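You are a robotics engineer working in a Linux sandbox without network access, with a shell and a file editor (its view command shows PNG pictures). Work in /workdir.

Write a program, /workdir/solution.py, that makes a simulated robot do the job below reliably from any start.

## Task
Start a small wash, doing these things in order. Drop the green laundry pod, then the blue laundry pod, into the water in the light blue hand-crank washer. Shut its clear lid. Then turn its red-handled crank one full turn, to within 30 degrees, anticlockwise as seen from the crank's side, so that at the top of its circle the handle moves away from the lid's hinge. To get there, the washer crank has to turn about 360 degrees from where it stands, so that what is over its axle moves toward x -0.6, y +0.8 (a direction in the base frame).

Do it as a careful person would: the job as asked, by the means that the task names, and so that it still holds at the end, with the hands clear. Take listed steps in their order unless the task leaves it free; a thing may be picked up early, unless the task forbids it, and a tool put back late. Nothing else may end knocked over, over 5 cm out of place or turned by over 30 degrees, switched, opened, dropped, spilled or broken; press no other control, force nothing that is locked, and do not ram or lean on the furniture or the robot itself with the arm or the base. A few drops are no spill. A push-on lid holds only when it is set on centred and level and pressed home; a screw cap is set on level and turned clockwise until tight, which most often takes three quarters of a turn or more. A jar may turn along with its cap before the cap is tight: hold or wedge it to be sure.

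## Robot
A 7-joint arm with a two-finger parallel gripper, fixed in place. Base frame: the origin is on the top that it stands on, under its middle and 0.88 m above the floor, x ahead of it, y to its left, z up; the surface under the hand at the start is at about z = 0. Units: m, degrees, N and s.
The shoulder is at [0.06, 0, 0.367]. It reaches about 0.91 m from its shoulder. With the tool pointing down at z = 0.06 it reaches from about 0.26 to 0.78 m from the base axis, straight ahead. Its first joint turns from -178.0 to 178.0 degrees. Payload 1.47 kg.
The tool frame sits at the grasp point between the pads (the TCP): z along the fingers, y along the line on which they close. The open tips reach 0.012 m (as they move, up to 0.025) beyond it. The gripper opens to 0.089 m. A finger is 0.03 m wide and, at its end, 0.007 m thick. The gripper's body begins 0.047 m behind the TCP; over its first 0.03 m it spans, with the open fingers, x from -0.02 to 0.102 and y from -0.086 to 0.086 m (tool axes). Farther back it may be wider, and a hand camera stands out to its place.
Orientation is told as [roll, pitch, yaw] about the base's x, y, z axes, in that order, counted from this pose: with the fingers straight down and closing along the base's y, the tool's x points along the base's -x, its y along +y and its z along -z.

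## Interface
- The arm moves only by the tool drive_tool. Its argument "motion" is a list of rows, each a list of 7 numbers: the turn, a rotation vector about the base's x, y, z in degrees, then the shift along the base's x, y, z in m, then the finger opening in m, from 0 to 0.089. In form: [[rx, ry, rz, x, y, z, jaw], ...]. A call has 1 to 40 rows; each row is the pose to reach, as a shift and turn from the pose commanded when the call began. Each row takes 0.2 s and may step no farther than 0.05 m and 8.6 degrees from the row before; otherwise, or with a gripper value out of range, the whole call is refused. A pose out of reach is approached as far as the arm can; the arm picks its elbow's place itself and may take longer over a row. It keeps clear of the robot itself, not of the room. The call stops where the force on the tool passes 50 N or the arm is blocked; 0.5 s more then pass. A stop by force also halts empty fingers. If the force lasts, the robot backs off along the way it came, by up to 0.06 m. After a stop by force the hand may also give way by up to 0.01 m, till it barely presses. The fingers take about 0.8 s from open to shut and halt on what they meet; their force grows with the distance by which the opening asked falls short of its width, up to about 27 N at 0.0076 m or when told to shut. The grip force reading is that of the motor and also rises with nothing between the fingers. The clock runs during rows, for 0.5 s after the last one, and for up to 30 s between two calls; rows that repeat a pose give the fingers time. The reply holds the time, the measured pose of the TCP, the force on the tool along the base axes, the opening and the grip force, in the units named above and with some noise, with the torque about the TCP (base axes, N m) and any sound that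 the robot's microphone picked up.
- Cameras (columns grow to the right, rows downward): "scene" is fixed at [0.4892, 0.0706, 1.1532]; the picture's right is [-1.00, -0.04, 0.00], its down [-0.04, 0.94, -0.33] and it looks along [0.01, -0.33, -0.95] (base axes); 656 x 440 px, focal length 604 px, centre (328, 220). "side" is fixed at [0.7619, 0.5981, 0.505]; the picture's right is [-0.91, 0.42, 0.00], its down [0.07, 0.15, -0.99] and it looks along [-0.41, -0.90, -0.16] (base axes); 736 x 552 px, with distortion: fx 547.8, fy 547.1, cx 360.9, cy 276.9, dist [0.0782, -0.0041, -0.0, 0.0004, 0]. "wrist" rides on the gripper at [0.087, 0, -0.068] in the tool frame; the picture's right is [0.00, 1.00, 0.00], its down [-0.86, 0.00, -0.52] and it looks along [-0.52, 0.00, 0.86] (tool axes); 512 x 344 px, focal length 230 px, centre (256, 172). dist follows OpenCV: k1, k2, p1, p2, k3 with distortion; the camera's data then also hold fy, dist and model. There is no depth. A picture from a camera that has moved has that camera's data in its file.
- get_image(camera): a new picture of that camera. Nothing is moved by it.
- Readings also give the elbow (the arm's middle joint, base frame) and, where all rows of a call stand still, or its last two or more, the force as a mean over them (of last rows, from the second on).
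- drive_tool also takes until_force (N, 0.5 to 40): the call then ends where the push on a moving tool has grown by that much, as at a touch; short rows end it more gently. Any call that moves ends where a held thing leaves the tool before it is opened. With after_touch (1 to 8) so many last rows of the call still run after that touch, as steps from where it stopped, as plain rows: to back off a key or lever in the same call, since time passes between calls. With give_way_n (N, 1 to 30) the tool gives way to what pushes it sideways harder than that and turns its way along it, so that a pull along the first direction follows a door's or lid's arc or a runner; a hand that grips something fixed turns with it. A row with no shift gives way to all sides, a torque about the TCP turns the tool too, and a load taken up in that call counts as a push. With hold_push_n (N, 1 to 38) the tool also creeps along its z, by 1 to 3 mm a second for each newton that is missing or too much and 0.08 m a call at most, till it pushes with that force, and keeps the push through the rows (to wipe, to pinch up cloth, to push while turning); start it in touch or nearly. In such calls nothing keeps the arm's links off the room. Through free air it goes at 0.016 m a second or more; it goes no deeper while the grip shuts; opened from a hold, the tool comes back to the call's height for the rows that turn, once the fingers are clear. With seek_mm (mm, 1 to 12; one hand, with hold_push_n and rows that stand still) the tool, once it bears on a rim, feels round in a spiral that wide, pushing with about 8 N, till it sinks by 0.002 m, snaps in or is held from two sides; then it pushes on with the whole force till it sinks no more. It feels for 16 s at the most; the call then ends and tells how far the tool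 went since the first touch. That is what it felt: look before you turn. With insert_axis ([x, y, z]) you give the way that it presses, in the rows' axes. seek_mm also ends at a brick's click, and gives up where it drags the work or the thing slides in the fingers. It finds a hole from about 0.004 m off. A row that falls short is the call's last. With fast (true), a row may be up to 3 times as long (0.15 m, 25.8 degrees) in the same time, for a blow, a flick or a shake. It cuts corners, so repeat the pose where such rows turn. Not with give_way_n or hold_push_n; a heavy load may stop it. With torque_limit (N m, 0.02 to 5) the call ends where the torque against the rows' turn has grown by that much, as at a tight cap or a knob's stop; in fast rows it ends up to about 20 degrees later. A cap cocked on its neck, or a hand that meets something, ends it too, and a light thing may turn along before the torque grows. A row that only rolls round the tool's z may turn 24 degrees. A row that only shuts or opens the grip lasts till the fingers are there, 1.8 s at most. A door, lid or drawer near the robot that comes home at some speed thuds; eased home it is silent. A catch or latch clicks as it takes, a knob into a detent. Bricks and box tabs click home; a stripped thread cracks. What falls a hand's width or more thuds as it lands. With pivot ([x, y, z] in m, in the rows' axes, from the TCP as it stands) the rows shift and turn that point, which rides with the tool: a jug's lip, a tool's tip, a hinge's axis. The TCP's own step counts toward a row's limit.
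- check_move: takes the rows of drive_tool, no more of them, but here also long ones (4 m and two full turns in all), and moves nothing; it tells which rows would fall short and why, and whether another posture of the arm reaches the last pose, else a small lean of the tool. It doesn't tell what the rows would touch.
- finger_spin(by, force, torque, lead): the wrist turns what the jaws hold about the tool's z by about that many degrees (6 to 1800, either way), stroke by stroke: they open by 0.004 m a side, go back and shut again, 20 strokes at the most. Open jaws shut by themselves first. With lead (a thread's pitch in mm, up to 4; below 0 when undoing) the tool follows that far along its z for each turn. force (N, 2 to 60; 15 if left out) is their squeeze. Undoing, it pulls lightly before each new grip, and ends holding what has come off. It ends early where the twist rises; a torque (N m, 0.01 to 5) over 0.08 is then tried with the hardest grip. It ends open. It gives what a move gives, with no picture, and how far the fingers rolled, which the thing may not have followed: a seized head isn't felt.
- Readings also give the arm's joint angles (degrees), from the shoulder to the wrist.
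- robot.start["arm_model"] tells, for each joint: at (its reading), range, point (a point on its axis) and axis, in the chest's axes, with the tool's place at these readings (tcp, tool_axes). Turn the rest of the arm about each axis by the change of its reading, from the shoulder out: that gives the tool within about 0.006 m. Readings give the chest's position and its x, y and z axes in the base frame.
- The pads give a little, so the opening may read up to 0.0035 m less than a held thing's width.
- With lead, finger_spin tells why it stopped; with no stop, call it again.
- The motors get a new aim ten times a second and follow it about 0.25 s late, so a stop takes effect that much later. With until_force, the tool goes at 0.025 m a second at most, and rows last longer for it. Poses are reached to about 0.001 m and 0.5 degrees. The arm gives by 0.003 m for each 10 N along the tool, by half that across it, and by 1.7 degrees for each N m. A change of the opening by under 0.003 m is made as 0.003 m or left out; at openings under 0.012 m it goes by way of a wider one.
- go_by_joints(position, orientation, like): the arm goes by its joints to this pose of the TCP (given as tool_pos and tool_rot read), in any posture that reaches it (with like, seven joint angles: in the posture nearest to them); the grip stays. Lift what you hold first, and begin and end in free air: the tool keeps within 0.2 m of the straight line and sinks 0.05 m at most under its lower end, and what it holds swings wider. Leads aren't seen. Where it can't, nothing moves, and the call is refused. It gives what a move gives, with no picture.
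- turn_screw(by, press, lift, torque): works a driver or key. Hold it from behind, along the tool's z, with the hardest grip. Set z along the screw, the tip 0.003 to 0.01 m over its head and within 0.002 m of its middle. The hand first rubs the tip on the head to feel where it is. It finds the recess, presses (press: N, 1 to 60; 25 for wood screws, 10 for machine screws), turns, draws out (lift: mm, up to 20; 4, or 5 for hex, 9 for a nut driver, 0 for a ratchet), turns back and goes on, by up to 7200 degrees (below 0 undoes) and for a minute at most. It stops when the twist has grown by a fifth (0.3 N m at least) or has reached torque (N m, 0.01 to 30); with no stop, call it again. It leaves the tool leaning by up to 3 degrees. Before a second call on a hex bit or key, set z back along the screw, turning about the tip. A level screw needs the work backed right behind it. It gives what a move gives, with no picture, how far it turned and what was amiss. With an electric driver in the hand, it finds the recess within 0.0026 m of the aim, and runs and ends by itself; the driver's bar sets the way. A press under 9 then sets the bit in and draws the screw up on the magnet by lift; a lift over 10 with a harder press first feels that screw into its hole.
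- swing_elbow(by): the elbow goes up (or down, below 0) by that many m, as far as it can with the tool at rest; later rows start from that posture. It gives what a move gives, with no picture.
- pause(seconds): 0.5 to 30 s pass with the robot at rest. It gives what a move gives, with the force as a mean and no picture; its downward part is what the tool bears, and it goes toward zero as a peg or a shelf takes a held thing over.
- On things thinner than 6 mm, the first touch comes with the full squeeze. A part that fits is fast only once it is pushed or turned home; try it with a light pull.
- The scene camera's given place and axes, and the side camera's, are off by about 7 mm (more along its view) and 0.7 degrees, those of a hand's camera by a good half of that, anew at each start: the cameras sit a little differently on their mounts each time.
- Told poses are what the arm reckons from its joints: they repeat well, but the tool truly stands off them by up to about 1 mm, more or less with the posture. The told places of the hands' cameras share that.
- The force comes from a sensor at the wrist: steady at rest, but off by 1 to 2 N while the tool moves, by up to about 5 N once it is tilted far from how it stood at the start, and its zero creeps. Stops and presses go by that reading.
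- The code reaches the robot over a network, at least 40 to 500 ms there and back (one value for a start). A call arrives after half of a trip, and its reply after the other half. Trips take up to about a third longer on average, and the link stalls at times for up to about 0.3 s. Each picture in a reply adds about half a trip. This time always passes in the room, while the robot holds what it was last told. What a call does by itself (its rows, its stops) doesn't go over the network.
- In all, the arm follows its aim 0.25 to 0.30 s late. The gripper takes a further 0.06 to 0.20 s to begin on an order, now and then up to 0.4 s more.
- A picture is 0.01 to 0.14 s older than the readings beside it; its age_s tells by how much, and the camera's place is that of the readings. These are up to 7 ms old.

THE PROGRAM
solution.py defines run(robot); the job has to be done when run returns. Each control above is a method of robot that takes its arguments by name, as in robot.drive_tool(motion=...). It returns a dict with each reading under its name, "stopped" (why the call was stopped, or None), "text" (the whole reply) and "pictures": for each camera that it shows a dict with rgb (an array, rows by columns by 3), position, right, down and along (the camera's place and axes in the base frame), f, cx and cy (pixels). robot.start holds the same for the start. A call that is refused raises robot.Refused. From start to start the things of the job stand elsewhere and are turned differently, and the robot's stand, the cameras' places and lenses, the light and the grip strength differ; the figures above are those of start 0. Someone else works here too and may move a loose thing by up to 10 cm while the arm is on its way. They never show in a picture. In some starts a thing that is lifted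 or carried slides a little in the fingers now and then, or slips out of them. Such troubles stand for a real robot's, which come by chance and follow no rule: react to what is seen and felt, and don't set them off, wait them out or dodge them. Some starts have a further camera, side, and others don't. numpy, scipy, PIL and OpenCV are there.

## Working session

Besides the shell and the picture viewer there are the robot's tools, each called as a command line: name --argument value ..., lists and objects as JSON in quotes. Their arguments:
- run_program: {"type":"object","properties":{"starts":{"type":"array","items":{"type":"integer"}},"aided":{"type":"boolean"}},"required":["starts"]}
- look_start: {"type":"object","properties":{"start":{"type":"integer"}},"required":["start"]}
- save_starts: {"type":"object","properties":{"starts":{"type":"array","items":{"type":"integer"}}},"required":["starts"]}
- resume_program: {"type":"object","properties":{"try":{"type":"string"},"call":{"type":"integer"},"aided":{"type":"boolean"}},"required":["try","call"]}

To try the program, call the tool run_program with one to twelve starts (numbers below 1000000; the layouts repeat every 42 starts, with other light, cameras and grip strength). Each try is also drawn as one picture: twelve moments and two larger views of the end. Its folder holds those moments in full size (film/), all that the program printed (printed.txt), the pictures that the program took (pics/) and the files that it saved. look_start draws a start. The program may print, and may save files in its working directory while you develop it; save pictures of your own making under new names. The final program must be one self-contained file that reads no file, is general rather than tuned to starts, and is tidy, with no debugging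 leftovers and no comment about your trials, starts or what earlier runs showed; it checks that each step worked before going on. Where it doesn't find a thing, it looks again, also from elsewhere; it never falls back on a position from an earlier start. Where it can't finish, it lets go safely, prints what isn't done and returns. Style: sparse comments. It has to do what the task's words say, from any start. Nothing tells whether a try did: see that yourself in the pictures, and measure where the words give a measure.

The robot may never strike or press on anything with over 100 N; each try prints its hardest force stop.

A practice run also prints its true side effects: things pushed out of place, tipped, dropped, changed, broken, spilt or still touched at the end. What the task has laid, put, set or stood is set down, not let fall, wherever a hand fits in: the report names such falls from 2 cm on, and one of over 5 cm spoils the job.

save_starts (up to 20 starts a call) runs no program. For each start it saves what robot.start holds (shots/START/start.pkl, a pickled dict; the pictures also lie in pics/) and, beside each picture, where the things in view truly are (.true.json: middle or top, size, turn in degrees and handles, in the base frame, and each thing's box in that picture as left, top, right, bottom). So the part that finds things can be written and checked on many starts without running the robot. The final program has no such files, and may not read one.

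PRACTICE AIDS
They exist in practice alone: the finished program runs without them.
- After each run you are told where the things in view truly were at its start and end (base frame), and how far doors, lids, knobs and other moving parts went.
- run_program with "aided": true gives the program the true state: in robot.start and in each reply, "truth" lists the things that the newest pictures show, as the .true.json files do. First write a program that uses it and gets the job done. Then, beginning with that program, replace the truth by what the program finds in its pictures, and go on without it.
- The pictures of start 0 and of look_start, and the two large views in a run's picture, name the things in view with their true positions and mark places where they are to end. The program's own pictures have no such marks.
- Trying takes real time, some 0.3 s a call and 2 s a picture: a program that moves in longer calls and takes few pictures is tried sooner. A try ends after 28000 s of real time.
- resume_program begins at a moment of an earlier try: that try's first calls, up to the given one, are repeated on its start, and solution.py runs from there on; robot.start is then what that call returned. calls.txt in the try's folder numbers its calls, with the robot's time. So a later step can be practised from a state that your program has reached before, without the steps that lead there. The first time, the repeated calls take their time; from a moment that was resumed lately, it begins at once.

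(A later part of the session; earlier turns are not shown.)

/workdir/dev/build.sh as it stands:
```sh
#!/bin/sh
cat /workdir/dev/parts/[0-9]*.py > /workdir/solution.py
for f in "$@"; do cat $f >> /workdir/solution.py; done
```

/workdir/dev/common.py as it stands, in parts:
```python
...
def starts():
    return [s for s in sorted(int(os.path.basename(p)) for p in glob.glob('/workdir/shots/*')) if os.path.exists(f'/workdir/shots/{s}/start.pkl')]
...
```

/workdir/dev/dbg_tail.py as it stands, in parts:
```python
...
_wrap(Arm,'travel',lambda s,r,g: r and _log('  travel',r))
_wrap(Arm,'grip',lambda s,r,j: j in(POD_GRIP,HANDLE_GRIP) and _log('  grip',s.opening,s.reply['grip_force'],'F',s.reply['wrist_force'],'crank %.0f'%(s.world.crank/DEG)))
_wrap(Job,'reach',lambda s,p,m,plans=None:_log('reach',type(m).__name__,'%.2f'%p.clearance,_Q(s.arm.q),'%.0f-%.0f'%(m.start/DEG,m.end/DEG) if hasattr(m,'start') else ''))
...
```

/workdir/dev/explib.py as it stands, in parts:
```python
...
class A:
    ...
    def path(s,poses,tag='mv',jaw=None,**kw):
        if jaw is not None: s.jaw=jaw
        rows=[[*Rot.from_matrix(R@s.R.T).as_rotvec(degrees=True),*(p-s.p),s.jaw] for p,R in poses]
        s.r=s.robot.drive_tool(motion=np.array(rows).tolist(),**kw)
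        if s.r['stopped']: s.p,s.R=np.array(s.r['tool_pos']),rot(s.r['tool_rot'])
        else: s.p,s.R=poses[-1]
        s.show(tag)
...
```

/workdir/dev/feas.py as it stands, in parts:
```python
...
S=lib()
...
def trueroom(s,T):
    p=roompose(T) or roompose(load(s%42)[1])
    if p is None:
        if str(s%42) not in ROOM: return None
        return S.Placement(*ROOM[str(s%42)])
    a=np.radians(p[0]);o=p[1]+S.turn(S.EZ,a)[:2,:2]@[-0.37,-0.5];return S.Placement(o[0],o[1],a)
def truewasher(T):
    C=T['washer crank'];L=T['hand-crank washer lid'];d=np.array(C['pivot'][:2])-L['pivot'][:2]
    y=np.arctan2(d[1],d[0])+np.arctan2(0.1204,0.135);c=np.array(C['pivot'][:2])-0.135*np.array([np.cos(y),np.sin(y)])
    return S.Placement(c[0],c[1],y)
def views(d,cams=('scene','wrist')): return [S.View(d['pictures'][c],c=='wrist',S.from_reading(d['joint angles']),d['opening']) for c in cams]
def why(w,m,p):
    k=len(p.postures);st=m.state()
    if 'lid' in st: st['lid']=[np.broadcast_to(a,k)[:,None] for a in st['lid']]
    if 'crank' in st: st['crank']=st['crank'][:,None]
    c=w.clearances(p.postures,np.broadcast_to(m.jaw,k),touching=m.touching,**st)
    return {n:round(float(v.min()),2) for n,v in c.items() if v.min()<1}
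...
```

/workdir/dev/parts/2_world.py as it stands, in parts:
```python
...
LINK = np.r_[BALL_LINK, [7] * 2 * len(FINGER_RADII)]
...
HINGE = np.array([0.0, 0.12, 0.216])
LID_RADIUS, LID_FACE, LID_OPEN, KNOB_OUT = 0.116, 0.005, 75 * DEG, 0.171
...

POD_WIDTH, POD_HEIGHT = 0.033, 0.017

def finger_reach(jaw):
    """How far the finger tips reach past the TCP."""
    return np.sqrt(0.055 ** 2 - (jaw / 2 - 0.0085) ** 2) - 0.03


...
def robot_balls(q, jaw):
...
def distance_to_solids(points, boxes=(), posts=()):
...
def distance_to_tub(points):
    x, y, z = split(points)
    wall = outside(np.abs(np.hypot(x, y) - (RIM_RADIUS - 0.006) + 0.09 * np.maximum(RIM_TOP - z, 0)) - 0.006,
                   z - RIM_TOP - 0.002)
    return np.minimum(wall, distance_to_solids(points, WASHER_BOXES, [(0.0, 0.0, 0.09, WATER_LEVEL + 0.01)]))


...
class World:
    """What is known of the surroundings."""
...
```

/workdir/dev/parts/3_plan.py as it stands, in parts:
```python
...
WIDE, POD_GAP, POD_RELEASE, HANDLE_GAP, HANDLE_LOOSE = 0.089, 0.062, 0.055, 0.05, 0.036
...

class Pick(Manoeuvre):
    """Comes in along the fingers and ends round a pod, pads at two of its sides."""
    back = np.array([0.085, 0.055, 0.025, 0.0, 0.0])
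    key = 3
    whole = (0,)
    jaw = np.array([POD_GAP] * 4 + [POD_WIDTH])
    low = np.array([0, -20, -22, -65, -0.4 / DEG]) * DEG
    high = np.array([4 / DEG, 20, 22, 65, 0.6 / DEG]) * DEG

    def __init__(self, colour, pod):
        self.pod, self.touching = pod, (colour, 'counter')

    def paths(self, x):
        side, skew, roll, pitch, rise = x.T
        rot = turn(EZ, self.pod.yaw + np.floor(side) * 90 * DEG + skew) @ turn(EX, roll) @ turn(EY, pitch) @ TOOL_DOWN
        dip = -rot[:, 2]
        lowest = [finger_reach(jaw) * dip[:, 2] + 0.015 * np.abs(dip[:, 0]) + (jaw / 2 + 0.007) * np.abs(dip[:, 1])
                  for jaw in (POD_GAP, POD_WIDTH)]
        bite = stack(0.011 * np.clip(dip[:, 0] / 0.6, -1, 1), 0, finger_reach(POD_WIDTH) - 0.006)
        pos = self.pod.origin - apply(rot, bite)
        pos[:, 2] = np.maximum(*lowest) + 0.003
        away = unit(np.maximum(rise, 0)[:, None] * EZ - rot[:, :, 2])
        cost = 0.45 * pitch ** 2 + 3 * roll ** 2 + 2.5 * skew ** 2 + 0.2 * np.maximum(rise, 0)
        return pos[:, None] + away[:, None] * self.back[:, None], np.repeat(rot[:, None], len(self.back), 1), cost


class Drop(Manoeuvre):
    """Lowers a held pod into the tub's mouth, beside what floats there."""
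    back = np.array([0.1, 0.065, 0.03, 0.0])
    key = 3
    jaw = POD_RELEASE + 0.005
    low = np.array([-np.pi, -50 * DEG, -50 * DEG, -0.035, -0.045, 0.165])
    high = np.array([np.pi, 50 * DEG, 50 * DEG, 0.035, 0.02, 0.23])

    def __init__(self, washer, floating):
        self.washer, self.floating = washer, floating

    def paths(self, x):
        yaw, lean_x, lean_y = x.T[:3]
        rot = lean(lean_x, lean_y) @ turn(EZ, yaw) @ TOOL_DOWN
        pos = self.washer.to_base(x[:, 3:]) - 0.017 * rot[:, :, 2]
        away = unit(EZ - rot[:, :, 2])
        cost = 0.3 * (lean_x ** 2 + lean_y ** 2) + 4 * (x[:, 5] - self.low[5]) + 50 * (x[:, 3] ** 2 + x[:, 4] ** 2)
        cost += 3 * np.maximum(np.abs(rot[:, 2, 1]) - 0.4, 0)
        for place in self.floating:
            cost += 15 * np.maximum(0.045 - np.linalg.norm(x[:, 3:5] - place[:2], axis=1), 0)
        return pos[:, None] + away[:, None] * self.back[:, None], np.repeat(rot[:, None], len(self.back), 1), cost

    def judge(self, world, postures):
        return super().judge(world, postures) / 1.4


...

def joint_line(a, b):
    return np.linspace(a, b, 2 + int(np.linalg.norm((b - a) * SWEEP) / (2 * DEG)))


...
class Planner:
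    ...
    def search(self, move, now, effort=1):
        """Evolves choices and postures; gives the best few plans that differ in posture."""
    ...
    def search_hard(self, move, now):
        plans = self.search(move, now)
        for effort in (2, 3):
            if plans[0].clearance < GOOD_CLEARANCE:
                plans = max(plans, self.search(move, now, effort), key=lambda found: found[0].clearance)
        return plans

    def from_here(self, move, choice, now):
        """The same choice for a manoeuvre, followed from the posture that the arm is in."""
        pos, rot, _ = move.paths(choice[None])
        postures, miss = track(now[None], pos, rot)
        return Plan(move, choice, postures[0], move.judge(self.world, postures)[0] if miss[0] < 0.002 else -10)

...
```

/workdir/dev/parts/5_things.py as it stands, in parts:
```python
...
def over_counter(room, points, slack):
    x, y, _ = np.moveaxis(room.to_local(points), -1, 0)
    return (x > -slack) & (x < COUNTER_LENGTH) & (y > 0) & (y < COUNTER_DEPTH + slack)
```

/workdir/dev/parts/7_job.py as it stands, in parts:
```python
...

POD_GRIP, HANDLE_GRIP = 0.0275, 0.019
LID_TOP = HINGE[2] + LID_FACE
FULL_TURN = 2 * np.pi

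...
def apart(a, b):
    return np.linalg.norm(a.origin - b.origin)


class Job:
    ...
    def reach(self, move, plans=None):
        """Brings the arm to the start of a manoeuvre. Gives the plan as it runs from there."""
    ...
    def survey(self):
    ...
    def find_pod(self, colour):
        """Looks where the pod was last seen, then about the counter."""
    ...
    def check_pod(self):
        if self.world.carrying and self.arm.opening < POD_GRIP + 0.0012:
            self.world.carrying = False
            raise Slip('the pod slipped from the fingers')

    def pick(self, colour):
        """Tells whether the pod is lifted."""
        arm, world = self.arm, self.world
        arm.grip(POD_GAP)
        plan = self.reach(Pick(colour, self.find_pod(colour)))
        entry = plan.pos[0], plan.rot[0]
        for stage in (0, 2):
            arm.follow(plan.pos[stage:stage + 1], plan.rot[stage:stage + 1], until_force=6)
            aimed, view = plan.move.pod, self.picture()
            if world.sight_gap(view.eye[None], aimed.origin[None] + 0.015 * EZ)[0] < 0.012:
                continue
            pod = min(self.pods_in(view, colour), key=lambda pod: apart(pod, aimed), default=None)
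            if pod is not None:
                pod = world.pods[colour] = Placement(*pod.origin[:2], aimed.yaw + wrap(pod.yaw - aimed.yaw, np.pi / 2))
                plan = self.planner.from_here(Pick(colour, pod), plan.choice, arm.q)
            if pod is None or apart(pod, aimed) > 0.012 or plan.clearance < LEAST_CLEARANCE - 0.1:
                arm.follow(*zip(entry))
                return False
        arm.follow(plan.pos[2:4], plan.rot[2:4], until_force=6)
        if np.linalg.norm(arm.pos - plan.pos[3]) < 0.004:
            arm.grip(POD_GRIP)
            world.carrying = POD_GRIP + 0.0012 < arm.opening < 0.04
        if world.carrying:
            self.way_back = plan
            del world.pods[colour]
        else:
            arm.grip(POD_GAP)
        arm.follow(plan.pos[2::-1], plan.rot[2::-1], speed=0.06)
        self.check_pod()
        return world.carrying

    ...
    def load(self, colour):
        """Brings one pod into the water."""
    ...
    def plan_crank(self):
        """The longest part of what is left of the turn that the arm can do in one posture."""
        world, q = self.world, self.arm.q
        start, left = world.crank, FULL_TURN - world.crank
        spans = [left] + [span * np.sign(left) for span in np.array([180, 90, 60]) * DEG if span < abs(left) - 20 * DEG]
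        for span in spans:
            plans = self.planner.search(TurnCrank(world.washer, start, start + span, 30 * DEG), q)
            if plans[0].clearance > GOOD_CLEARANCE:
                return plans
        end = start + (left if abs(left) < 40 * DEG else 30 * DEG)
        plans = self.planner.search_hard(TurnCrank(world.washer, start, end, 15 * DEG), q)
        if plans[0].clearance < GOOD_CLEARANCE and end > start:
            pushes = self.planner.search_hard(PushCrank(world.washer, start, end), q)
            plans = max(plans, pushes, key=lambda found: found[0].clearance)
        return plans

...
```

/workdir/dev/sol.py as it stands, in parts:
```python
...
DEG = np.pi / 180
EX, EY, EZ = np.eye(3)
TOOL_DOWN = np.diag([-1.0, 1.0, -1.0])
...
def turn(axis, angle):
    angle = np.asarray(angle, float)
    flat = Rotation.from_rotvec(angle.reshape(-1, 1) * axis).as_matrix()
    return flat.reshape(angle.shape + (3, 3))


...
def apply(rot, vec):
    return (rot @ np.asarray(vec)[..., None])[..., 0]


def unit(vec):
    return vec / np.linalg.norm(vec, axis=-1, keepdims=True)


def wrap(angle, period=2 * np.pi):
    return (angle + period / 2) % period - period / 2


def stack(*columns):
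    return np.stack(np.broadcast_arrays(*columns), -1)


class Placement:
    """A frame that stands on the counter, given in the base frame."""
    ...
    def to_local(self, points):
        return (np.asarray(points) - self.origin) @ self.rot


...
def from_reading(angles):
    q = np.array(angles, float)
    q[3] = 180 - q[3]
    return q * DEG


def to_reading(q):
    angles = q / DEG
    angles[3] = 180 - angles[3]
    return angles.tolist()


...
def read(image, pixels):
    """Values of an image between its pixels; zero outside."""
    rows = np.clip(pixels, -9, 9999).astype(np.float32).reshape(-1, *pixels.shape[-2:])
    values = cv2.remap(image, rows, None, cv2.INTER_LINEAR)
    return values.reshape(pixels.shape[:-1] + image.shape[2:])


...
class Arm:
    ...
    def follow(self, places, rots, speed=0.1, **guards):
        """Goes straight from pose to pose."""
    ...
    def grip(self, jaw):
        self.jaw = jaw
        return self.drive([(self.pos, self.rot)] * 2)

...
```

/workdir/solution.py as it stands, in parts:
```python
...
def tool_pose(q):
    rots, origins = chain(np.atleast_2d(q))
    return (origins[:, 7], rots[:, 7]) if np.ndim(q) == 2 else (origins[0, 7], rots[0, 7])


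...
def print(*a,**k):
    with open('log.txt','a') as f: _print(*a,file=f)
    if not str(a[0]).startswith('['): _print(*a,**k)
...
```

View /tmp/m.png

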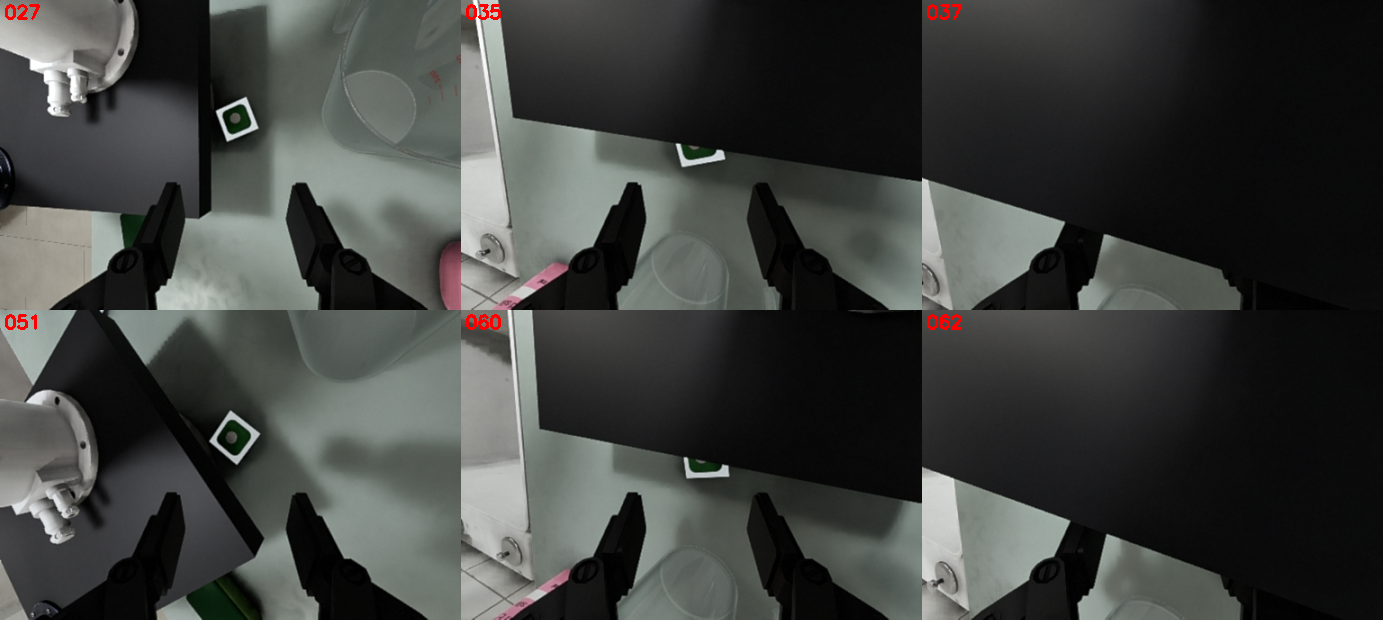

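```bash
cd /workdir/dev; ./build.sh; cat > t_pick.py <<'E'
import sys,json;sys.path.insert(0,'/workdir')
from solution import *
np.set_printoptions(precision=4,suppress=True)
V=[json.loads(l) for l in open(sys.argv[1]+'/views.txt')]
for v in V:
    q=np.array(v['q']);p,r=tool_pose(q)
    if p[2]<0.08 and v['cam']=='wrist':
        print('tcp',p,'z',r[:,2],'y',r[:,1],'x',r[:,0])
E
python t_pick.py ../runs/039_start246; grep -E "pods green \[\(" ../runs/039_start246/log.txt | wc -l; grep -h -A1 "reach Pick" ../runs/03[589]*/log.txt | grep -c .; grep -h "grip 0.0[23][0-9]* [0-9.]* F.*crank -\?[01]$" ../runs/0{12,13,14,19,32,35,38,39}*/log.txt | awk '{print $(NF-7),$(NF-6)}' | grep -v "^0.023" | sort | tr '\n' ';'
```

```text
tcp [-0.0103 -0.1514  0.0592] z [-0.3222  0.2914 -0.9007] y [ 0.9466  0.0881 -0.3101] x [0.011  0.9525 0.3042]
tcp [-0.0167 -0.1513  0.0621] z [-0.3873  0.3075 -0.8692] y [ 0.9217  0.1082 -0.3724] x [0.0205 0.9454 0.3254]
tcp [-0.0202 -0.1519  0.0608] z [-0.4     0.312  -0.8617] y [ 0.9165  0.1349 -0.3766] x [0.0012 0.9404 0.3399]
tcp [-0.0507 -0.1495  0.0591] z [ 0.2771  0.2395 -0.9305] y [ 0.9603 -0.0355  0.2769] x [-0.0333  0.9702  0.2398]
tcp [-0.0518 -0.1504  0.0591] z [ 0.2891  0.2347 -0.9281] y [ 0.9569 -0.0411  0.2876] x [-0.0293  0.9712  0.2365]
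tcp [-0.0508 -0.1498  0.0585] z [ 0.2809  0.2348 -0.9306] y [ 0.9591 -0.032   0.2814] x [-0.0363  0.9715  0.2342]
tcp [-0.0223 -0.1519  0.0607] z [-0.385   0.2874 -0.877 ] y [ 0.9227  0.0976 -0.3731] x [0.0216 0.9528 0.3027]
tcp [-0.0213 -0.152   0.0606] z [-0.4034  0.3017 -0.8638] y [ 0.915   0.1368 -0.3796] x [-0.0037  0.9435  0.3313]
9
134
0.0227 16.8;0.0227 17.2;0.024 17.6;0.0241 16.5;0.0241 16.6;0.0241 18.9;0.0241 20.6;0.0275 0.0;0.0275 0.1;0.028 0.0;0.028 0.0;0.028 0.1;0.028 0.1;0.028 0.1;0.028 0.2;0.0303 11.0;0.0303 12.1;0.0304 11.5;0.0304 11.9;0.0307 10.3;0.0307 11.5;0.0308 10.2;0.0308 10.7;0.0308 11.4;0.0308 12.1;0.0309 10.9;0.0309 13.7;0.0311 9.5;0.0311 9.5;0.0311 9.9;0.0312 11.3;0.0312 11.4;0.0312 11.8;0.0312 12.0;0.0312 12.6;0.0312 13.1;0.0312 13.5;0.0312 9.2;0.0312 9.6;0.0312 9.7;0.0313 10.9;0.0313 11.5;0.0313 11.9;0.0313 13.3;0.0313 8.5;0.0313 8.7;0.0313 9.6;0.0313 9.8;0.0314 10.5;0.0314 11.2;0.0314 11.8;0.0314 12.7;0.0315 10.0;0.0315 10.2;0.0315 10.4;0.0315 10.8;0.0315 12.0;0.0315 12.2;0.0315 9.0;0.0315 9.4;0.0315 9.7;0.0316 10.7;0.0316 11.2;0.0316 11.2;0.0316 11.3;0.0316 11.8;0.0316 11.9;0.0316 9.5;0.0317 10.1;0.0317 10.2;0.0317 10.4;0.0317 10.5;0.0317 10.7;0.0317 11.0;0.0317 11.4;0.0317 11.5;0.0317 12.0;0.0317 8.3;0.0317 9.6;0.0319 10.3;0.0319 11.2;0.0319 14.9;0.032 10.3;0.032 10.5;0.032 10.7;0.032 11.0;0.032 12.1;0.032 12.3;0.032 12.5;0.032 13.0;0.032 9.1;0.032 9.5;0.0321 11.8;0.0321 11.9;0.0324 10.0;0.0324 11.4;0.0325 10.4;0.0325 10.6;0.0325 11.1;
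```

```bash
cd /workdir/dev; cat > e12.py <<'E'
_print=print
def run(robot):
    job=Job(robot);job.survey();arm=job.arm
    for colour,skew,roll,pitch in (('green',45,0,0),('green',45,0,35),('green',36,0,20),('green',28,0,35),('green',40,8,25),('green',0,10,20)):
        arm.grip(POD_GAP)
        pod=job.find_pod(colour);m=Pick(colour,pod)
        m.low=np.array([0,skew*DEG,roll*DEG,pitch*DEG,0]);m.high=np.array([4,skew*DEG,roll*DEG,pitch*DEG,0])
        plan=job.reach(m);arm.follow(plan.pos[:4],plan.rot[:4],until_force=6)
        out=[]
        for j in (0.04,0.036,0.032,0.0275):
            arm.grip(j);out.append((arm.opening,arm.reply['grip_force']))
            if arm.reply['grip_force']>8: break
        arm.follow(plan.pos[2:3],plan.rot[2:3]);out.append(('up',arm.opening,arm.reply['grip_force']))
        arm.follow(plan.pos[3:4],plan.rot[3:4]);arm.grip(POD_GAP);arm.follow(plan.pos[2::-1],plan.rot[2::-1])
        after=job.find_pod(colour)
        _print(skew,roll,pitch,out,'turned %.0f moved %.3f'%(wrap(after.yaw-pod.yaw,np.pi/2)/DEG,apart(after,pod)))
E
./build.sh e12.py
```

```text
(no output)
```

run_program --starts '[248]' --aided true

```text
start 248: the program ran to its end; ended at 166 s after 105 calls; force stops 0; side effects: none; picture: runs/040_start248/film.png
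truly, at the start (base frame, m): laundry pod middle [0.296, 0.082, 0.009], turned -96.0 degrees; hand-crank washer middle [0.66, -0.127, 0.109], turned 177.0 degrees; laundry pod middle [0.348, -0.033, 0.009], turned 165.0 degrees; hand-crank washer lid middle [0.659, -0.208, 0.333], turned to 74.7 degrees (shut 0.0, open 100.0); washer crank middle [0.5, -0.11, 0.201], turned to -0.0 degrees (shut 0.0, open 360.0); floor cleaner bottle middle [0.09, -0.309, 0.709], turned 172.0 degrees; floor cleaner bottle middle [0.091, -0.382, 0.709], turned 175.0 degrees; drain cleaner bottle middle [-0.004, -0.309, 0.699], turned 179.0 degrees; drain cleaner bottle middle [-0.004, -0.38, 0.699], turned -178.0 degrees; toilet cleaner bottle middle [-0.096, -0.312, 0.692], turned 171.0 degrees; toilet cleaner bottle middle [-0.092, -0.375, 0.692], turned -180.0 degrees; toilet cleaner bottle cap middle [-0.096, -0.312, 0.787], turned 171.0 degrees
truly, at the end (base frame, m): laundry pod middle [0.231, 0.04, 0.009], turned -78.0 degrees; hand-crank washer middle [0.66, -0.127, 0.109], turned 177.0 degrees; laundry pod middle [0.348, -0.033, 0.009], turned 165.0 degrees; hand-crank washer lid middle [0.659, -0.208, 0.333], turned to 74.7 degrees (shut 0.0, open 100.0); washer crank middle [0.5, -0.11, 0.201], turned to -0.0 degrees (shut 0.0, open 360.0); top centre laundry drawer middle [0.522, -0.106, -0.15], slid to 0.0 (shut 0.0, open 0.42); detergent dispenser pump middle [0.21, -0.342, 0.22], slid to -0.0 (shut 0.0, open 0.014)
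truly, parts that move: hand-crank washer lid turns from 0 (shut) to 100 (open) degrees: 74.7 at the start, 74.7 to 74.7 on the way, 74.7 at the end; washer crank turns from 0 (shut) to 360 (open) degrees: -0 at the start, -0 to -0 on the way, -0 at the end; top centre laundry drawer slides from 0 (shut) to 420 (open) mm: 0 at the start, 0 to 0 on the way, 0 at the end; detergent dispenser pump slides from 0 (shut) to 14 (open) mm: -0 at the start, -0 to -0 on the way, -0 at the end; right laundry drawer slides from 0 (shut) to 420 (open) mm: 0 at the start, 0 to 0 on the way, 0 at the end
45 0 0 [(0.0449, 11.0), ('up', 0.0444, 10.4)] turned -4 moved 0.000
45 0 35 [(0.0444, 11.0), ('up', 0.0444, 11.0)] turned 1 moved 0.002
36 0 20 [(0.044, 10.3), ('up', 0.044, 10.2)] turned -2 moved 0.002
28 0 35 [(0.0405, 0.2), (0.0352, 17.0), ('up', 0.0455, 0.0)] turned 20 moved 0.019
40 8 25 [(0.04, 0.0), (0.0361, 0.0), (0.0319, 0.1), (0.0279, 0.0), ('up', 0.0279, 0.1)] turned -4 moved 0.086
0 10 20 [(0.0405, 0.9), (0.0372, 3.2), (0.0348, 5.9), (0.0323, 11.7), ('up', 0.0323, 11.6)] turned 2 moved 0.002
```

```bash
cd /workdir/dev; cat feas.py | head -60; grep -n "def " common.py
```

```text
import sys,time;sys.path.insert(0,'/workdir')
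from common import *
import importlib.util
def lib():
    src=''.join(open(f).read() for f in sorted(glob.glob('/workdir/dev/parts/[0-9]*.py')))
    open('/workdir/dev/sol.py','w').write(src);import sol;return sol
S=lib()
ROOM=json.load(open('/workdir/dev/rooms.json')) if os.path.exists('/workdir/dev/rooms.json') else {}
def trueroom(s,T):
    p=roompose(T) or roompose(load(s%42)[1])
    if p is None:
        if str(s%42) not in ROOM: return None
        return S.Placement(*ROOM[str(s%42)])
    a=np.radians(p[0]);o=p[1]+S.turn(S.EZ,a)[:2,:2]@[-0.37,-0.5];return S.Placement(o[0],o[1],a)
def truewasher(T):
    C=T['washer crank'];L=T['hand-crank washer lid'];d=np.array(C['pivot'][:2])-L['pivot'][:2]
    y=np.arctan2(d[1],d[0])+np.arctan2(0.1204,0.135);c=np.array(C['pivot'][:2])-0.135*np.array([np.cos(y),np.sin(y)])
    return S.Placement(c[0],c[1],y)
def views(d,cams=('scene','wrist')): return [S.View(d['pictures'][c],c=='wrist',S.from_reading(d['joint angles']),d['opening']) for c in cams]
def why(w,m,p):
    k=len(p.postures);st=m.state()
    if 'lid' in st: st['lid']=[np.broadcast_to(a,k)[:,None] for a in st['lid']]
    if 'crank' in st: st['crank']=st['crank'][:,None]
    c=w.clearances(p.postures,np.broadcast_to(m.jaw,k),touching=m.touching,**st)
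    return {n:round(float(v.min()),2) for n,v in c.items() if v.min()<1}
if __name__=='__main__':
    for s in ([int(a) for a in sys.argv[1:]] or starts()):
        d,T=load(s);w=S.World();w.room=trueroom(s,T) or S.Placement(-.37,-.5,0);w.washer=truewasher(T);w.washer_doubt=0.002
        if s in (17,27,33) and trueroom(s,T) is None: continue
        w.pods={str(i):S.Placement(*p['centre'][:2],np.radians(p['yaw'])) for i,p in enumerate(T['pods'])}
        P=S.Planner(w);q=S.from_reading(d['joint angles']);t0=time.time();out=f'{s} start {w.clearance(q[None],.089)[0]:.1f}'
        for name,m in [('p0',S.Pick('0',w.pods['0'])),('p1',S.Pick('1',w.pods['1'])),('drop',S.Drop(w.washer)),('nudge',S.PushLid(w.washer,S.LID_OPEN,45*S.DEG)),('press',S.PushLid(w.washer,8*S.DEG,0)),('crank',S.TurnCrank(w.washer,0,2*np.pi))]:
            if name=='drop': w.pods={}
            if name=='press': w.lid=(0,0)
            p=P.search(m,q)[0];out+=f' {name} {p.clearance:.1f}'
            if p.clearance<0.8: out+=f' {why(w,m,p)} {(p.choice).round(2)}'
        print(out,'t %.0f'%(time.time()-t0),flush=True)
2:def starts():
4:def load(s):
17:def montage(ims,cols,scale=1.0,labels=None):
26:def save(p,rgb): cv2.imwrite(p,rgb[...,::-1])
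27:def roompose(T):
```

```bash
cd /workdir/dev && python - <<'E'
p='parts/3_plan.py';s=open(p).read()
a=s.index('class Pick(Manoeuvre)');b=s.index('class Drop(Manoeuvre)')
s=s[:a]+'''class Pick(Manoeuvre):
    """Comes in along the fingers and ends round a pod, pads at two of its sides or corners."""
    back = np.array([0.085, 0.055, 0.025, 0.0, 0.0])
    key = 3
    whole = (0,)

    def __init__(self, colour, pod, by_corners):
        self.pod, self.by_corners, self.touching = pod, by_corners, (colour, 'counter')
        self.width, skew = (POD_DIAGONAL, 7) if by_corners else (POD_WIDTH, 18)
        self.jaw = np.array([POD_GAP] * 4 + [self.width])
        self.low = np.array([0, -skew * DEG, -10 * DEG, -65 * DEG, -0.4])
        self.high = np.array([4, skew * DEG, 10 * DEG, 65 * DEG, 0.6])

    def paths(self, x):
        side, skew, roll, pitch, rise = x.T
        yaw = self.pod.yaw + (np.floor(side) * 90 + self.by_corners * 45) * DEG + skew
        rot = turn(EZ, yaw) @ turn(EX, roll) @ turn(EY, pitch) @ TOOL_DOWN
        dip = -rot[:, 2]
        lowest = [finger_reach(jaw) * dip[:, 2] + 0.015 * np.abs(dip[:, 0]) + (jaw / 2 + 0.007) * np.abs(dip[:, 1])
                  for jaw in (POD_GAP, self.width)]
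        bite = stack(0.011 * np.clip(dip[:, 0] / 0.6, -1, 1), 0, finger_reach(self.width) - 0.006)
        pos = self.pod.origin - apply(rot, bite)
        pos[:, 2] = np.maximum(*lowest) + 0.003
        away = unit(np.maximum(rise, 0)[:, None] * EZ - rot[:, :, 2])
        cost = 0.45 * pitch ** 2 + 6 * roll ** 2 + 2.5 * skew ** 2 + 0.2 * np.maximum(rise, 0)
        return pos[:, None] + away[:, None] * self.back[:, None], np.repeat(rot[:, None], len(self.back), 1), cost


'''+s[b:]
open(p,'w').write(s)
p='parts/2_world.py';s=open(p).read()
s=s.replace("POD_WIDTH, POD_HEIGHT = 0.033, 0.017","POD_WIDTH, POD_DIAGONAL, POD_HEIGHT = 0.033, 0.045, 0.017")
open(p,'w').write(s)
E
cat > t_pk.py <<'E'
from feas import *
np.set_printoptions(precision=0,suppress=True)
for s in ([int(a) for a in sys.argv[1:]] or [k for k in starts() if k<42]):
    d,T=load(s);w=S.World();w.room=trueroom(s,T);w.washer=truewasher(T);w.washer_doubt=0.002
    w.pods={str(i):S.Placement(*p['centre'][:2],np.radians(p['yaw'])) for i,p in enumerate(T['pods'])}
    P=S.Planner(w);q=S.from_reading(d['joint angles'])
    for k,pod in w.pods.items():
        if P.search(S.Pick(k,pod,False),q)[0].clearance>0.8: continue
        for c in (False,True):
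            m=S.Pick(k,pod,c);p=P.search_hard(m,q)[0]
            print(s,pod.origin[:2].round(3).tolist(),c,'%.2f'%p.clearance,why(w,m,p),p.choice[1:4]/S.DEG,np.array(S.to_reading(p.postures[3])),flush=True)
E
OMP_NUM_THREADS=1 python t_pk.py
```

```text
19 [0.057, -0.149] False 0.48 {'self': 0.48, 'room': 0.48} [16. 10. 21.] [-111.   14.   12.  171.   12.   18.  159.]
19 [0.057, -0.149] True 0.22 {'stand': 0.23, 'room': 0.22} [ -7.  -1. -29.] [-118.   21.   24.  163.  -39.   31.   14.]
21 [0.195, 0.066] False 1.01 {} [-12.  -5.  29.] [106.  37. -52. 161.  52.  41. 144.]
21 [0.195, 0.066] True 0.96 {'room': 0.96} [  7.   8. -26.] [110.  46. -60. 160.  67.  53. -28.]
36 [-0.025, -0.145] False 0.38 {'stand': 0.38, 'room': 0.38} [-18.   4.  13.] [-110.   14.   -9.  174.   -9.    7.  158.]
36 [-0.025, -0.145] True -0.12 {'stand': -0.12, 'room': -0.12} [ 7. 10. 27.] [-87.  21. -28. 161.  29.  32. 141.]
37 [0.039, -0.154] False 0.79 {'stand': 0.83, 'room': 0.79} [ 15.   4. -18.] [-102.   14.    2.  171.  -47.   15.   26.]
37 [0.039, -0.154] True 0.00 {'stand': 0.0, 'room': 0.0} [ -7.  -6. -32.] [-122.   23.   27.  160.  -42.   39.    2.]
```

```bash
cd /workdir/dev; cat > t_pk2.py <<'E'
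from feas import *
np.set_printoptions(precision=0,suppress=True)
def binder(w,m,p):
    b=S.robot_balls(p.postures,m.jaw);L=w.room.to_local(b);out=[]
    for n,d in [(f'box{i}',S.distance_to_solids(L,[x])) for i,x in enumerate(S.ROOM_BOXES)]+[(f'post{i}',S.distance_to_solids(L,posts=[x])) for i,x in enumerate(S.ROOM_POSTS)]+[('stand',S.distance_to_solids(b,S.STAND_BOXES,S.STAND_POSTS))]:
        g=np.where(S.LINK>=1,d-S.RADIUS,9);k,i=np.unravel_index(g.argmin(),g.shape)
        if g.min()<0.025: out.append(f'{n}:{g.min()*1000:.0f}mm L{S.LINK[i]}#{i}')
    return out
rng=np.random.default_rng(int(sys.argv[1]))
if sys.argv[1]=='0':
  for s in (19,36):
    d,T=load(s);w=S.World();w.room=trueroom(s,T);w.washer=truewasher(T);w.washer_doubt=0.002
    pod=min((S.Placement(*p['centre'][:2],np.radians(p['yaw'])) for p in T['pods']),key=lambda p:p.origin[1]);w.pods={'g':pod}
    m=S.Pick('g',pod,False);p=S.Planner(w).search_hard(m,np.zeros(7))[0];print(s,p.clearance,binder(w,m,p))
n=0;hard=0
while n<70:
    s=rng.choice([k for k in starts() if k<42]);d,T=load(s);w=S.World();w.room=trueroom(s,T);w.washer=truewasher(T);w.washer_doubt=0.002
    c=np.array(T['pods'][rng.integers(2)]['centre']);a=rng.uniform(0,7);c[:2]+=rng.uniform(.04,.1)*np.array([np.cos(a),np.sin(a)])
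    l=w.room.to_local(c)
    if not S.over_counter(w.room,c,-0.02) or S.distance_to_solids(l[None],S.ROOM_BOXES,S.ROOM_POSTS)[0]<.04 or S.distance_to_solids(c[None],(),S.STAND_POSTS)[0]<.03 or S.distance_to_tub(w.washer.to_local(c[None]))[0]<.035: continue
    n+=1;pod=S.Placement(*c[:2],rng.uniform(0,2));w.pods={'g':pod};P=S.Planner(w)
    if P.search(S.Pick('g',pod,False),np.zeros(7))[0].clearance>.6: continue
    r=[]
    for cn in (False,True):
        m=S.Pick('g',pod,cn);p=P.search_hard(m,np.zeros(7))[0];r.append(round(p.clearance,2))
    print(s,c[:2].round(3).tolist(),r,flush=True)
E
(OMP_NUM_THREADS=1 python t_pk2.py 0 > /tmp/a0 & OMP_NUM_THREADS=1 python t_pk2.py 1 > /tmp/a1; wait); cat /tmp/a0 /tmp/a1 | sed 's/np.float..//g'
```

```text
19 0.4741951685685377 ['post2:12mm L7#48', 'post3:13mm L7#49', 'post4:13mm L7#49', 'stand:9mm L7#72']
36 0.3859132714569569 ['post2:10mm L7#48', 'stand:4mm L7#57']
21 [0.17, 0.008] [(0.74), (0.72)]
19 [0.102, -0.131] [(0.53), (0.89)]
27 [0.682, -0.498] [(-0.21), (0.42)]
19 [0.08, -0.207] [(0.56), (0.38)]
21 [0.142, 0.068] [(0.63), (-0.29)]
33 [0.157, -0.05] [(1.09), (1.14)]
36 [0.018, -0.138] [(0.41), (-0.4)]
19 [-0.033, -0.155] [(0.45), (-0.04)]
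```

```bash
cd /workdir/dev && python - <<'E'
p='parts/7_job.py';s=open(p).read()
s=s.replace("POD_GRIP, HANDLE_GRIP = 0.0275, 0.019\nLID_TOP = HINGE[2] + LID_FACE\n","POD_SQUEEZE, HANDLE_GRIP = 0.0055, 0.019\n")
s=s.replace("if self.world.carrying and self.arm.opening < POD_GRIP + 0.0012:","if self.world.carrying and self.arm.opening < self.arm.jaw + 0.0012:")
s=s.replace('''    def pick(self, colour):
        """Tells whether the pod is lifted."""
        arm, world = self.arm, self.world
        arm.grip(POD_GAP)
        plan = self.reach(Pick(colour, self.find_pod(colour)))
''','''    def plan_pick(self, colour):
        pod = self.find_pod(colour)
        plans = self.planner.search_hard(Pick(colour, pod, False), self.arm.q)
        if plans[0].clearance < 0.25:
            plans = roomiest(plans, self.planner.search_hard(Pick(colour, pod, True), self.arm.q))
        return plans

    def pick(self, colour):
        """Tells whether the pod is lifted."""
        arm, world = self.arm, self.world
        arm.grip(POD_GAP)
        plans = self.plan_pick(colour)
        plan = self.reach(plans[0].move, plans)
''')
s=s.replace("plan = self.planner.from_here(Pick(colour, pod), plan.choice, arm.q)","plan = self.planner.from_here(Pick(colour, pod, plan.move.by_corners), plan.choice, arm.q)")
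s=s.replace('''            arm.grip(POD_GRIP)
            world.carrying = POD_GRIP + 0.0012 < arm.opening < 0.04
''','''            arm.grip(plan.move.width - POD_SQUEEZE)
            world.carrying = 0.0012 < arm.opening - arm.jaw < 0.0125
''')
s=s.replace("plans = max(plans, pushes, key=lambda found: found[0].clearance)","plans = roomiest(plans, pushes)")
open(p,'w').write(s)
p='parts/3_plan.py';s=open(p).read()
s=s.replace("plans = max(plans, self.search(move, now, effort), key=lambda found: found[0].clearance)","plans = roomiest(plans, self.search(move, now, effort))")
s=s.replace('''def joint_line(a, b):''','''def roomiest(*searches):
    return max(searches, key=lambda plans: plans[0].clearance)


def joint_line(a, b):''')
open(p,'w').write(s)
s=open('dbg_tail.py').read()
s=s.replace("j in(POD_GRIP,HANDLE_GRIP)","(0.01<j<0.029 or .039<j<.04)")
open('dbg_tail.py','w').write(s)
E
grep -n "POD_GRIP\|LID_TOP" parts/*; ./build.sh dbg_tail.py
```

```text
(no output)
```

run_program --starts '[288,271,330]'

```text
start 288: the program ran to its end; ended at 367 s after 172 calls; force stops 0; side effects: none; picture: runs/041_start288/film.png
truly, at the start (base frame, m): laundry pod middle [-0.025, -0.145, 0.009], turned 20.0 degrees; hand-crank washer middle [0.557, -0.051, 0.109], turned -94.0 degrees; laundry pod middle [0.266, -0.096, 0.009], turned -167.0 degrees; hand-crank washer lid middle [0.638, -0.054, 0.333], turned to 74.7 degrees (shut 0.0, open 100.0); washer crank middle [0.538, -0.211, 0.201], turned to -0.0 degrees (shut 0.0, open 360.0); floor cleaner bottle middle [0.09, -0.309, 0.709], turned 172.0 degrees; drain cleaner bottle middle [-0.004, -0.309, 0.699], turned 179.0 degrees; floor cleaner bottle cap middle [0.09, -0.309,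 0.822], turned 172.0 degrees
truly, at the end (base frame, m): laundry pod middle [-0.025, -0.145, 0.009], turned 20.0 degrees; hand-crank washer middle [0.557, -0.051, 0.109], turned -94.0 degrees; laundry pod middle [0.266, -0.096, 0.009], turned -167.0 degrees; hand-crank washer lid middle [0.638, -0.054, 0.333], turned to 74.7 degrees (shut 0.0, open 100.0); washer crank middle [0.538, -0.211, 0.201], turned to -0.0 degrees (shut 0.0, open 360.0); laundry jug middle [-0.01, -0.299, 0.073], turned 20.0 degrees; scouring sponge middle [-0.2, 0.0, 0.014]; right laundry drawer middle [-0.044, -0.106, -0.15], slid to 0.0 (shut 0.0, open 0.42); detergent dispenser pump middle [0.21, -0.342, 0.22], slid to -0.0 (shut 0.0, open 0.014); detergent dispenser middle [0.21, -0.359, 0.097], turned -180.0 degrees
truly, parts that move: hand-crank washer lid turns from 0 (shut) to 100 (open) degrees: 74.7 at the start, 74.7 to 74.7 on the way, 74.7 at the end; washer crank turns from 0 (shut) to 360 (open) degrees: -0 at the start, -0 to -0 on the way, -0 at the end; detergent dispenser pump slides from 0 (shut) to 14 (open) mm: -0 at the start, -0 to -0 on the way, -0 at the end; right laundry drawer slides from 0 (shut) to 420 (open) mm: 0 at the start, 0 to 0 on the way, 0 at the end
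Stopped: the green pod could not be brought to the tub. Not done: drop in the green pod, drop in the blue pod, shut the lid, turn the crank

start 271: the program ran to its end; ended at 335 s after 161 calls; force stops 0; side effects: none; picture: runs/041_start271/film.png
truly, at the start (base frame, m): laundry pod middle [0.184, 0.01, 0.009], turned -151.0 degrees; hand-crank washer middle [0.55, -0.076, 0.109], turned 48.0 degrees; laundry pod middle [0.057, -0.149, 0.009], turned 73.0 degrees; hand-crank washer lid middle [0.488, -0.024, 0.333], turned to 74.7 degrees (shut 0.0, open 100.0); washer crank middle [0.663, 0.038, 0.201], turned to -0.0 degrees (shut 0.0, open 360.0)
truly, at the end (base frame, m): laundry pod middle [0.548, -0.131, 0.103], turned -85.0 degrees; hand-crank washer middle [0.549, -0.076, 0.109], turned 48.0 degrees; laundry pod middle [0.623, -0.115, 0.103], turned 155.0 degrees; hand-crank washer lid middle [0.555, -0.084, 0.218], turned to -0.0 degrees (shut 0.0, open 100.0); washer crank middle [0.663, 0.038, 0.201], turned to 359.8 degrees (shut 0.0, open 360.0); dryer sheet box middle [0.722, -0.305, 0.635], turned -179.0 degrees; salt block middle [0.864, -0.313, 0.62], turned -177.0 degrees
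truly, parts that move: hand-crank washer lid turns from 0 (shut) to 100 (open) degrees: 74.7 at the start, -0 to 74.7 on the way, -0 at the end; washer crank turns from 0 (shut) to 360 (open) degrees: -0 at the start, -0 to 359.8 on the way, 359.8 at the end; detergent dispenser pump slides from 0 (shut) to 14 (open) mm: -0 at the start, -0 to -0 on the way, -0 at the end; right laundry drawer slides from 0 (shut) to 420 (open) mm: 0 at the start, 0 to 0 on the way, 0 at the end; spin dryer power switch turns from 0 (shut) to 12 (open) degrees: -0 at the start, -0 to -0 on the way, -0 at the end
The green pod slipped from the fingers.
Done: drop in the green pod
Done: drop in the blue pod
Done: shut the lid
Done: turn the crank

start 330: the program ran to its end; ended at 572 s after 299 calls; force stops 0; side effects: none; picture: runs/041_start330/film.png
truly, at the start (base frame, m): laundry pod middle [-0.025, -0.145, 0.009], turned 20.0 degrees; hand-crank washer middle [0.557, -0.051, 0.109], turned -94.0 degrees; laundry pod middle [0.266, -0.096, 0.009], turned -167.0 degrees; hand-crank washer lid middle [0.638, -0.054, 0.333], turned to 74.7 degrees (shut 0.0, open 100.0); washer crank middle [0.538, -0.211, 0.201], turned to -0.0 degrees (shut 0.0, open 360.0); floor cleaner bottle middle [0.09, -0.309, 0.709], turned 172.0 degrees; floor cleaner bottle middle [0.091, -0.382, 0.709], turned 175.0 degrees; drain cleaner bottle middle [-0.004, -0.309, 0.699], turned 179.0 degrees; floor cleaner bottle cap middle [0.091, -0.382, 0.822], turned 175.0 degrees; drain cleaner bottle middle [-0.004, -0.38, 0.699], turned -178.0 degrees; drain cleaner bottle cap middle [-0.004, -0.309, 0.802], turned 179.0 degrees; drain cleaner bottle cap middle [-0.004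, -0.38, 0.802], turned -178.0 degrees; toilet cleaner bottle middle [-0.096, -0.312, 0.692], turned 171.0 degrees; toilet cleaner bottle middle [-0.092, -0.375, 0.692], turned -180.0 degrees; toilet cleaner bottle cap middle [-0.096, -0.312, 0.787], turned 171.0 degrees; toilet cleaner bottle cap middle [-0.092, -0.375, 0.787], turned -180.0 degrees
truly, at the end (base frame, m): laundry pod middle [0.586, 0.014, 0.102], turned -93.0 degrees; hand-crank washer middle [0.557, -0.051, 0.109], turned -94.0 degrees; laundry pod middle [0.506, -0.016, 0.103], turned -4.0 degrees; hand-crank washer lid middle [0.547, -0.048, 0.218], turned to -0.0 degrees (shut 0.0, open 100.0); washer crank middle [0.541, -0.211, 0.201], turned to 357.2 degrees (shut 0.0, open 360.0); dryer sheet box middle [0.722, -0.305, 0.635], turned -179.0 degrees; colour sheet box middle [0.722, -0.37, 0.635], turned -178.0 degrees
truly, parts that move: hand-crank washer lid turns from 0 (shut) to 100 (open) degrees: 74.7 at the start, -0 to 74.7 on the way, -0 at the end; washer crank turns from 0 (shut) to 360 (open) degrees: -0 at the start, -0 to 357.2 on the way, 357.2 at the end; detergent dispenser pump slides from 0 (shut) to 14 (open) mm: -0 at the start, -0 to -0 on the way, -0 at the end; top centre laundry drawer slides from 0 (shut) to 420 (open) mm: 0 at the start, 0 to 0 on the way, 0 at the end; spin dryer lid turns from 0 (shut) to 100 (open) degrees: -0 at the start, -0 to -0 on the way, -0 at the end; spin dryer power switch turns from 0 (shut) to 12 (open) degrees: -0 at the start, -0 to -0 on the way, -0 at the end; spin dryer drum turns from 0 (shut) to 360 (open) degrees: -0 at the start, -0 to -0 on the way, -0 at the end
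Done: drop in the green pod
Done: drop in the blue pod
Done: shut the lid
Done: turn the crank
```

```bash
cd /workdir; for s in 288 330; do echo == $s; grep -vE "pods .*\[\]$| fit |go None" runs/041_start$s/log.txt | sed 's/the force on the tool changed.*as far along as the tool got/touch/' | cut -c1-130 | sed -n '3,34p'; done; grep -B3 -A1 "held thing" runs/041_start271/log.txt | cut -c1-170; grep "pods green \[(" runs/041_start271/log.txt | tail -3
```

```text
== 288
[  19   4] reach LookAtWasher 1.33 [-20,-18,13,129,-6,55,136] 
[  19   7] room 4 0.69 (-0.3702 -0.4964 -0.2)
[  19   7]   pods green [('(-0.0169 -0.1321 21.0)', 0.75, True)]
[  19   7]   pods blue [('(0.2728 -0.0842 9.0)', 0.98, True)]
[  19   7]   pods blue [('(0.2583 -0.1020 12.0)', 0.98, True)]
[  19   7]   pods blue [('(0.2655 -0.0955 12.0)', 0.97, True)]
[  41   9] reach Look 1.31 [-101,-17,-32,164,-7,51,-81] 
[  41   9]   pods green [('(-0.0251 -0.1454 19.0)', 1.0, True)]
[  60  19] reach Pick 0.41 [-109,-16,-13,174,-9,35,156] 
[  67  19]   grip 0.0281 0.1 F [-0.2, -0.2, -0.2] crank 0
[  82  20] reach Look 1.53 [-110,-13,-35,160,9,54,-108] 
[  82  20]   pods green [('(-0.0254 -0.1452 20.0)', 1.0, True)]
[ 101  30] reach Pick 0.36 [-110,-16,-9,174,-9,34,157] 
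[ 108  30]   grip 0.0281 0.1 F [-0.1, 0.0, -0.1] crank 0
[ 125  30] reach Look 1.48 [-152,-11,14,162,15,50,-126] 
[ 125  30]   pods green [('(-0.0248 -0.1454 19.0)', 1.0, True)]
[ 142  39] reach Pick 0.41 [-120,-15,2,174,-2,35,151] 
[ 149  39]   grip 0.0281 0.0 F [-0.2, 0.1, -0.2] crank 0
[ 164  39] reach Look 1.72 [-131,-6,-19,159,13,52,-121] 
[ 164  40]   pods green [('(-0.0249 -0.1454 22.0)', 1.0, True)]
[ 182  48] reach Pick 0.28 [-109,-15,-9,174,-10,35,156] 
[ 188  48]   grip 0.0281 0.0 F [-0.1, 0.0, -0.1] crank 0
[ 203  49] reach Look 1.72 [-121,-14,-25,163,6,50,-109] 
[ 203  49]   pods green [('(-0.0251 -0.1454 24.0)', 1.0, True)]
[ 229  64] reach Pick 0.23 [-102,-16,-16,174,-16,35,161] 
[ 236  64]   grip 0.0277 0.0 F [-0.3, -0.2, -0.3] crank 0
[ 252  65] reach Look 1.70 [-140,-13,1,162,8,50,-122] 
[ 252  65]   pods green [('(-0.0253 -0.1454 20.0)', 1.0, True)]
[ 270  74] reach Pick 0.37 [-112,-16,-8,174,-7,35,155] 
[ 278  75]   grip 0.0277 0.0 F [-0.3, -0.2, -0.3] crank 0
[ 294  75] reach Look 1.45 [-135,-13,-1,163,7,49,-111] 
[ 294  75]   pods green [('(-0.0244 -0.1456 18.0)', 1.0, True)]
== 330
[  16   4] reach LookAtWasher 1.49 [22,-32,-19,140,-33,56,-34] 
[  16   7] room 4 0.80 (-0.3676 -0.5072 0.5)
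[  16   8]   pods blue [('(0.2650 -0.1159 17.0)', 1.0, True)]
[  16   8]   pods blue [('(0.2593 -0.0932 16.0)', 0.99, True)]
[  16   8]   pods blue [('(0.2649 -0.0978 13.0)', 0.97, True)]
[  16   8]   pods blue [('(0.2653 -0.0978 14.0)', 1.0, True)]
[  25   9] reach Look 1.72 [50,-9,10,134,-32,68,-38] 
[  30   9] reach Look 1.45 [43,34,-29,91,-20,55,84] 
[  37  10] reach Look 1.72 [38,-12,-26,134,-15,75,130] 
[  43  10] reach Look 1.31 [-8,-17,-28,157,-12,9,2] 
[  48  11] reach Look 1.35 [-11,14,-11,124,77,9,-79] 
[  57  12] reach Look 1.51 [-14,-30,-10,156,-38,50,91] 
[  57  12]   pods green [('(-0.0245 -0.1440 18.0)', 0.62, True)]
[  72  13] reach Look 1.32 [-136,-1,-1,156,7,49,-129] 
[  72  13]   pods green [('(-0.0255 -0.1478 19.0)', 1.0, True)]
[  89  21] reach Pick 0.51 [-128,-14,10,172,3,36,146] 
[  96  21]   grip 0.0282 0.1 F [0.0, -1.0, 1.8] crank -0
[ 111  22] reach Look 1.72 [-142,-22,-8,165,13,56,-109] 
[ 111  22]   pods green [('(-0.0149 -0.1464 16.0)', 0.99, True)]
[ 131  33] reach Pick 0.53 [-134,-14,17,172,9,37,144] 
[ 139  33]   grip 0.0282 1.5 F [-0.6, -0.1, 3.8] crank -0
[ 148  33] reach Look 1.34 [-115,-30,24,163,4,61,92] 
[ 148  34]   pods green [('(-0.0029 -0.1435 5.0)', 1.0, True)]
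[ 160  43] reach Pick 0.47 [-111,-15,-4,173,-2,38,159] 
[ 167  43]   grip 0.0282 0.1 F [0.2, -0.3, 0.4] crank -0
[ 182  43] reach Look 1.72 [-133,-10,-12,165,21,50,-119] 
[ 182  43]   pods green [('(-0.0017 -0.1448 7.0)', 0.97, True)]
[ 200  52] reach Pick 0.52 [-114,-16,0,174,0,37,156] 
[ 207  52]   grip 0.0282 0.1 F [0.2, 0.0, 0.2] crank -0
[ 221  53] reach Look 1.34 [-120,-16,-14,163,5,53,-105] 
[ 221  53]   pods green [('(0.0010 -0.1437 11.0)', 0.96, True)]
[ 238  61] reach Pick 0.49 [-116,-15,4,174,1,37,157] 
[  50   9]   grip 0.0312 9.5 F [-0.9, -0.1, 4.2] crank -1
[  58   9]    go None [2,1,19,99,-23,135,-45] dev 6 self 2.23
[  62   9]    go None [5,11,-2,62,-2,80,-8] dev 6 self 2.23
[  65   9]    ! the held thing left the tool; the commanded pose is now the measured one ['heard: thud'] F [-0.1, -0.4, -0.5] pos [0.6048, -0.0839, 0.3234]
[  65   9]    go the held thing left the tool; the commanded pose is now the measured one [-3,42,-8,57,0,106,-27] dev 1 self 2.23
[  65   9]   travel the held thing left the tool; the commanded pose is now the measured one
The green pod slipped from the fingers.
[  34   8]   pods green [('(0.1848 0.0095 31.0)', 1.0, True)]
[  42   8]   pods green [('(0.1839 0.0115 29.0)', 0.95, True)]
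[  45   9]   pods green [('(0.1857 0.0116 32.0)', 0.85, True)]
```

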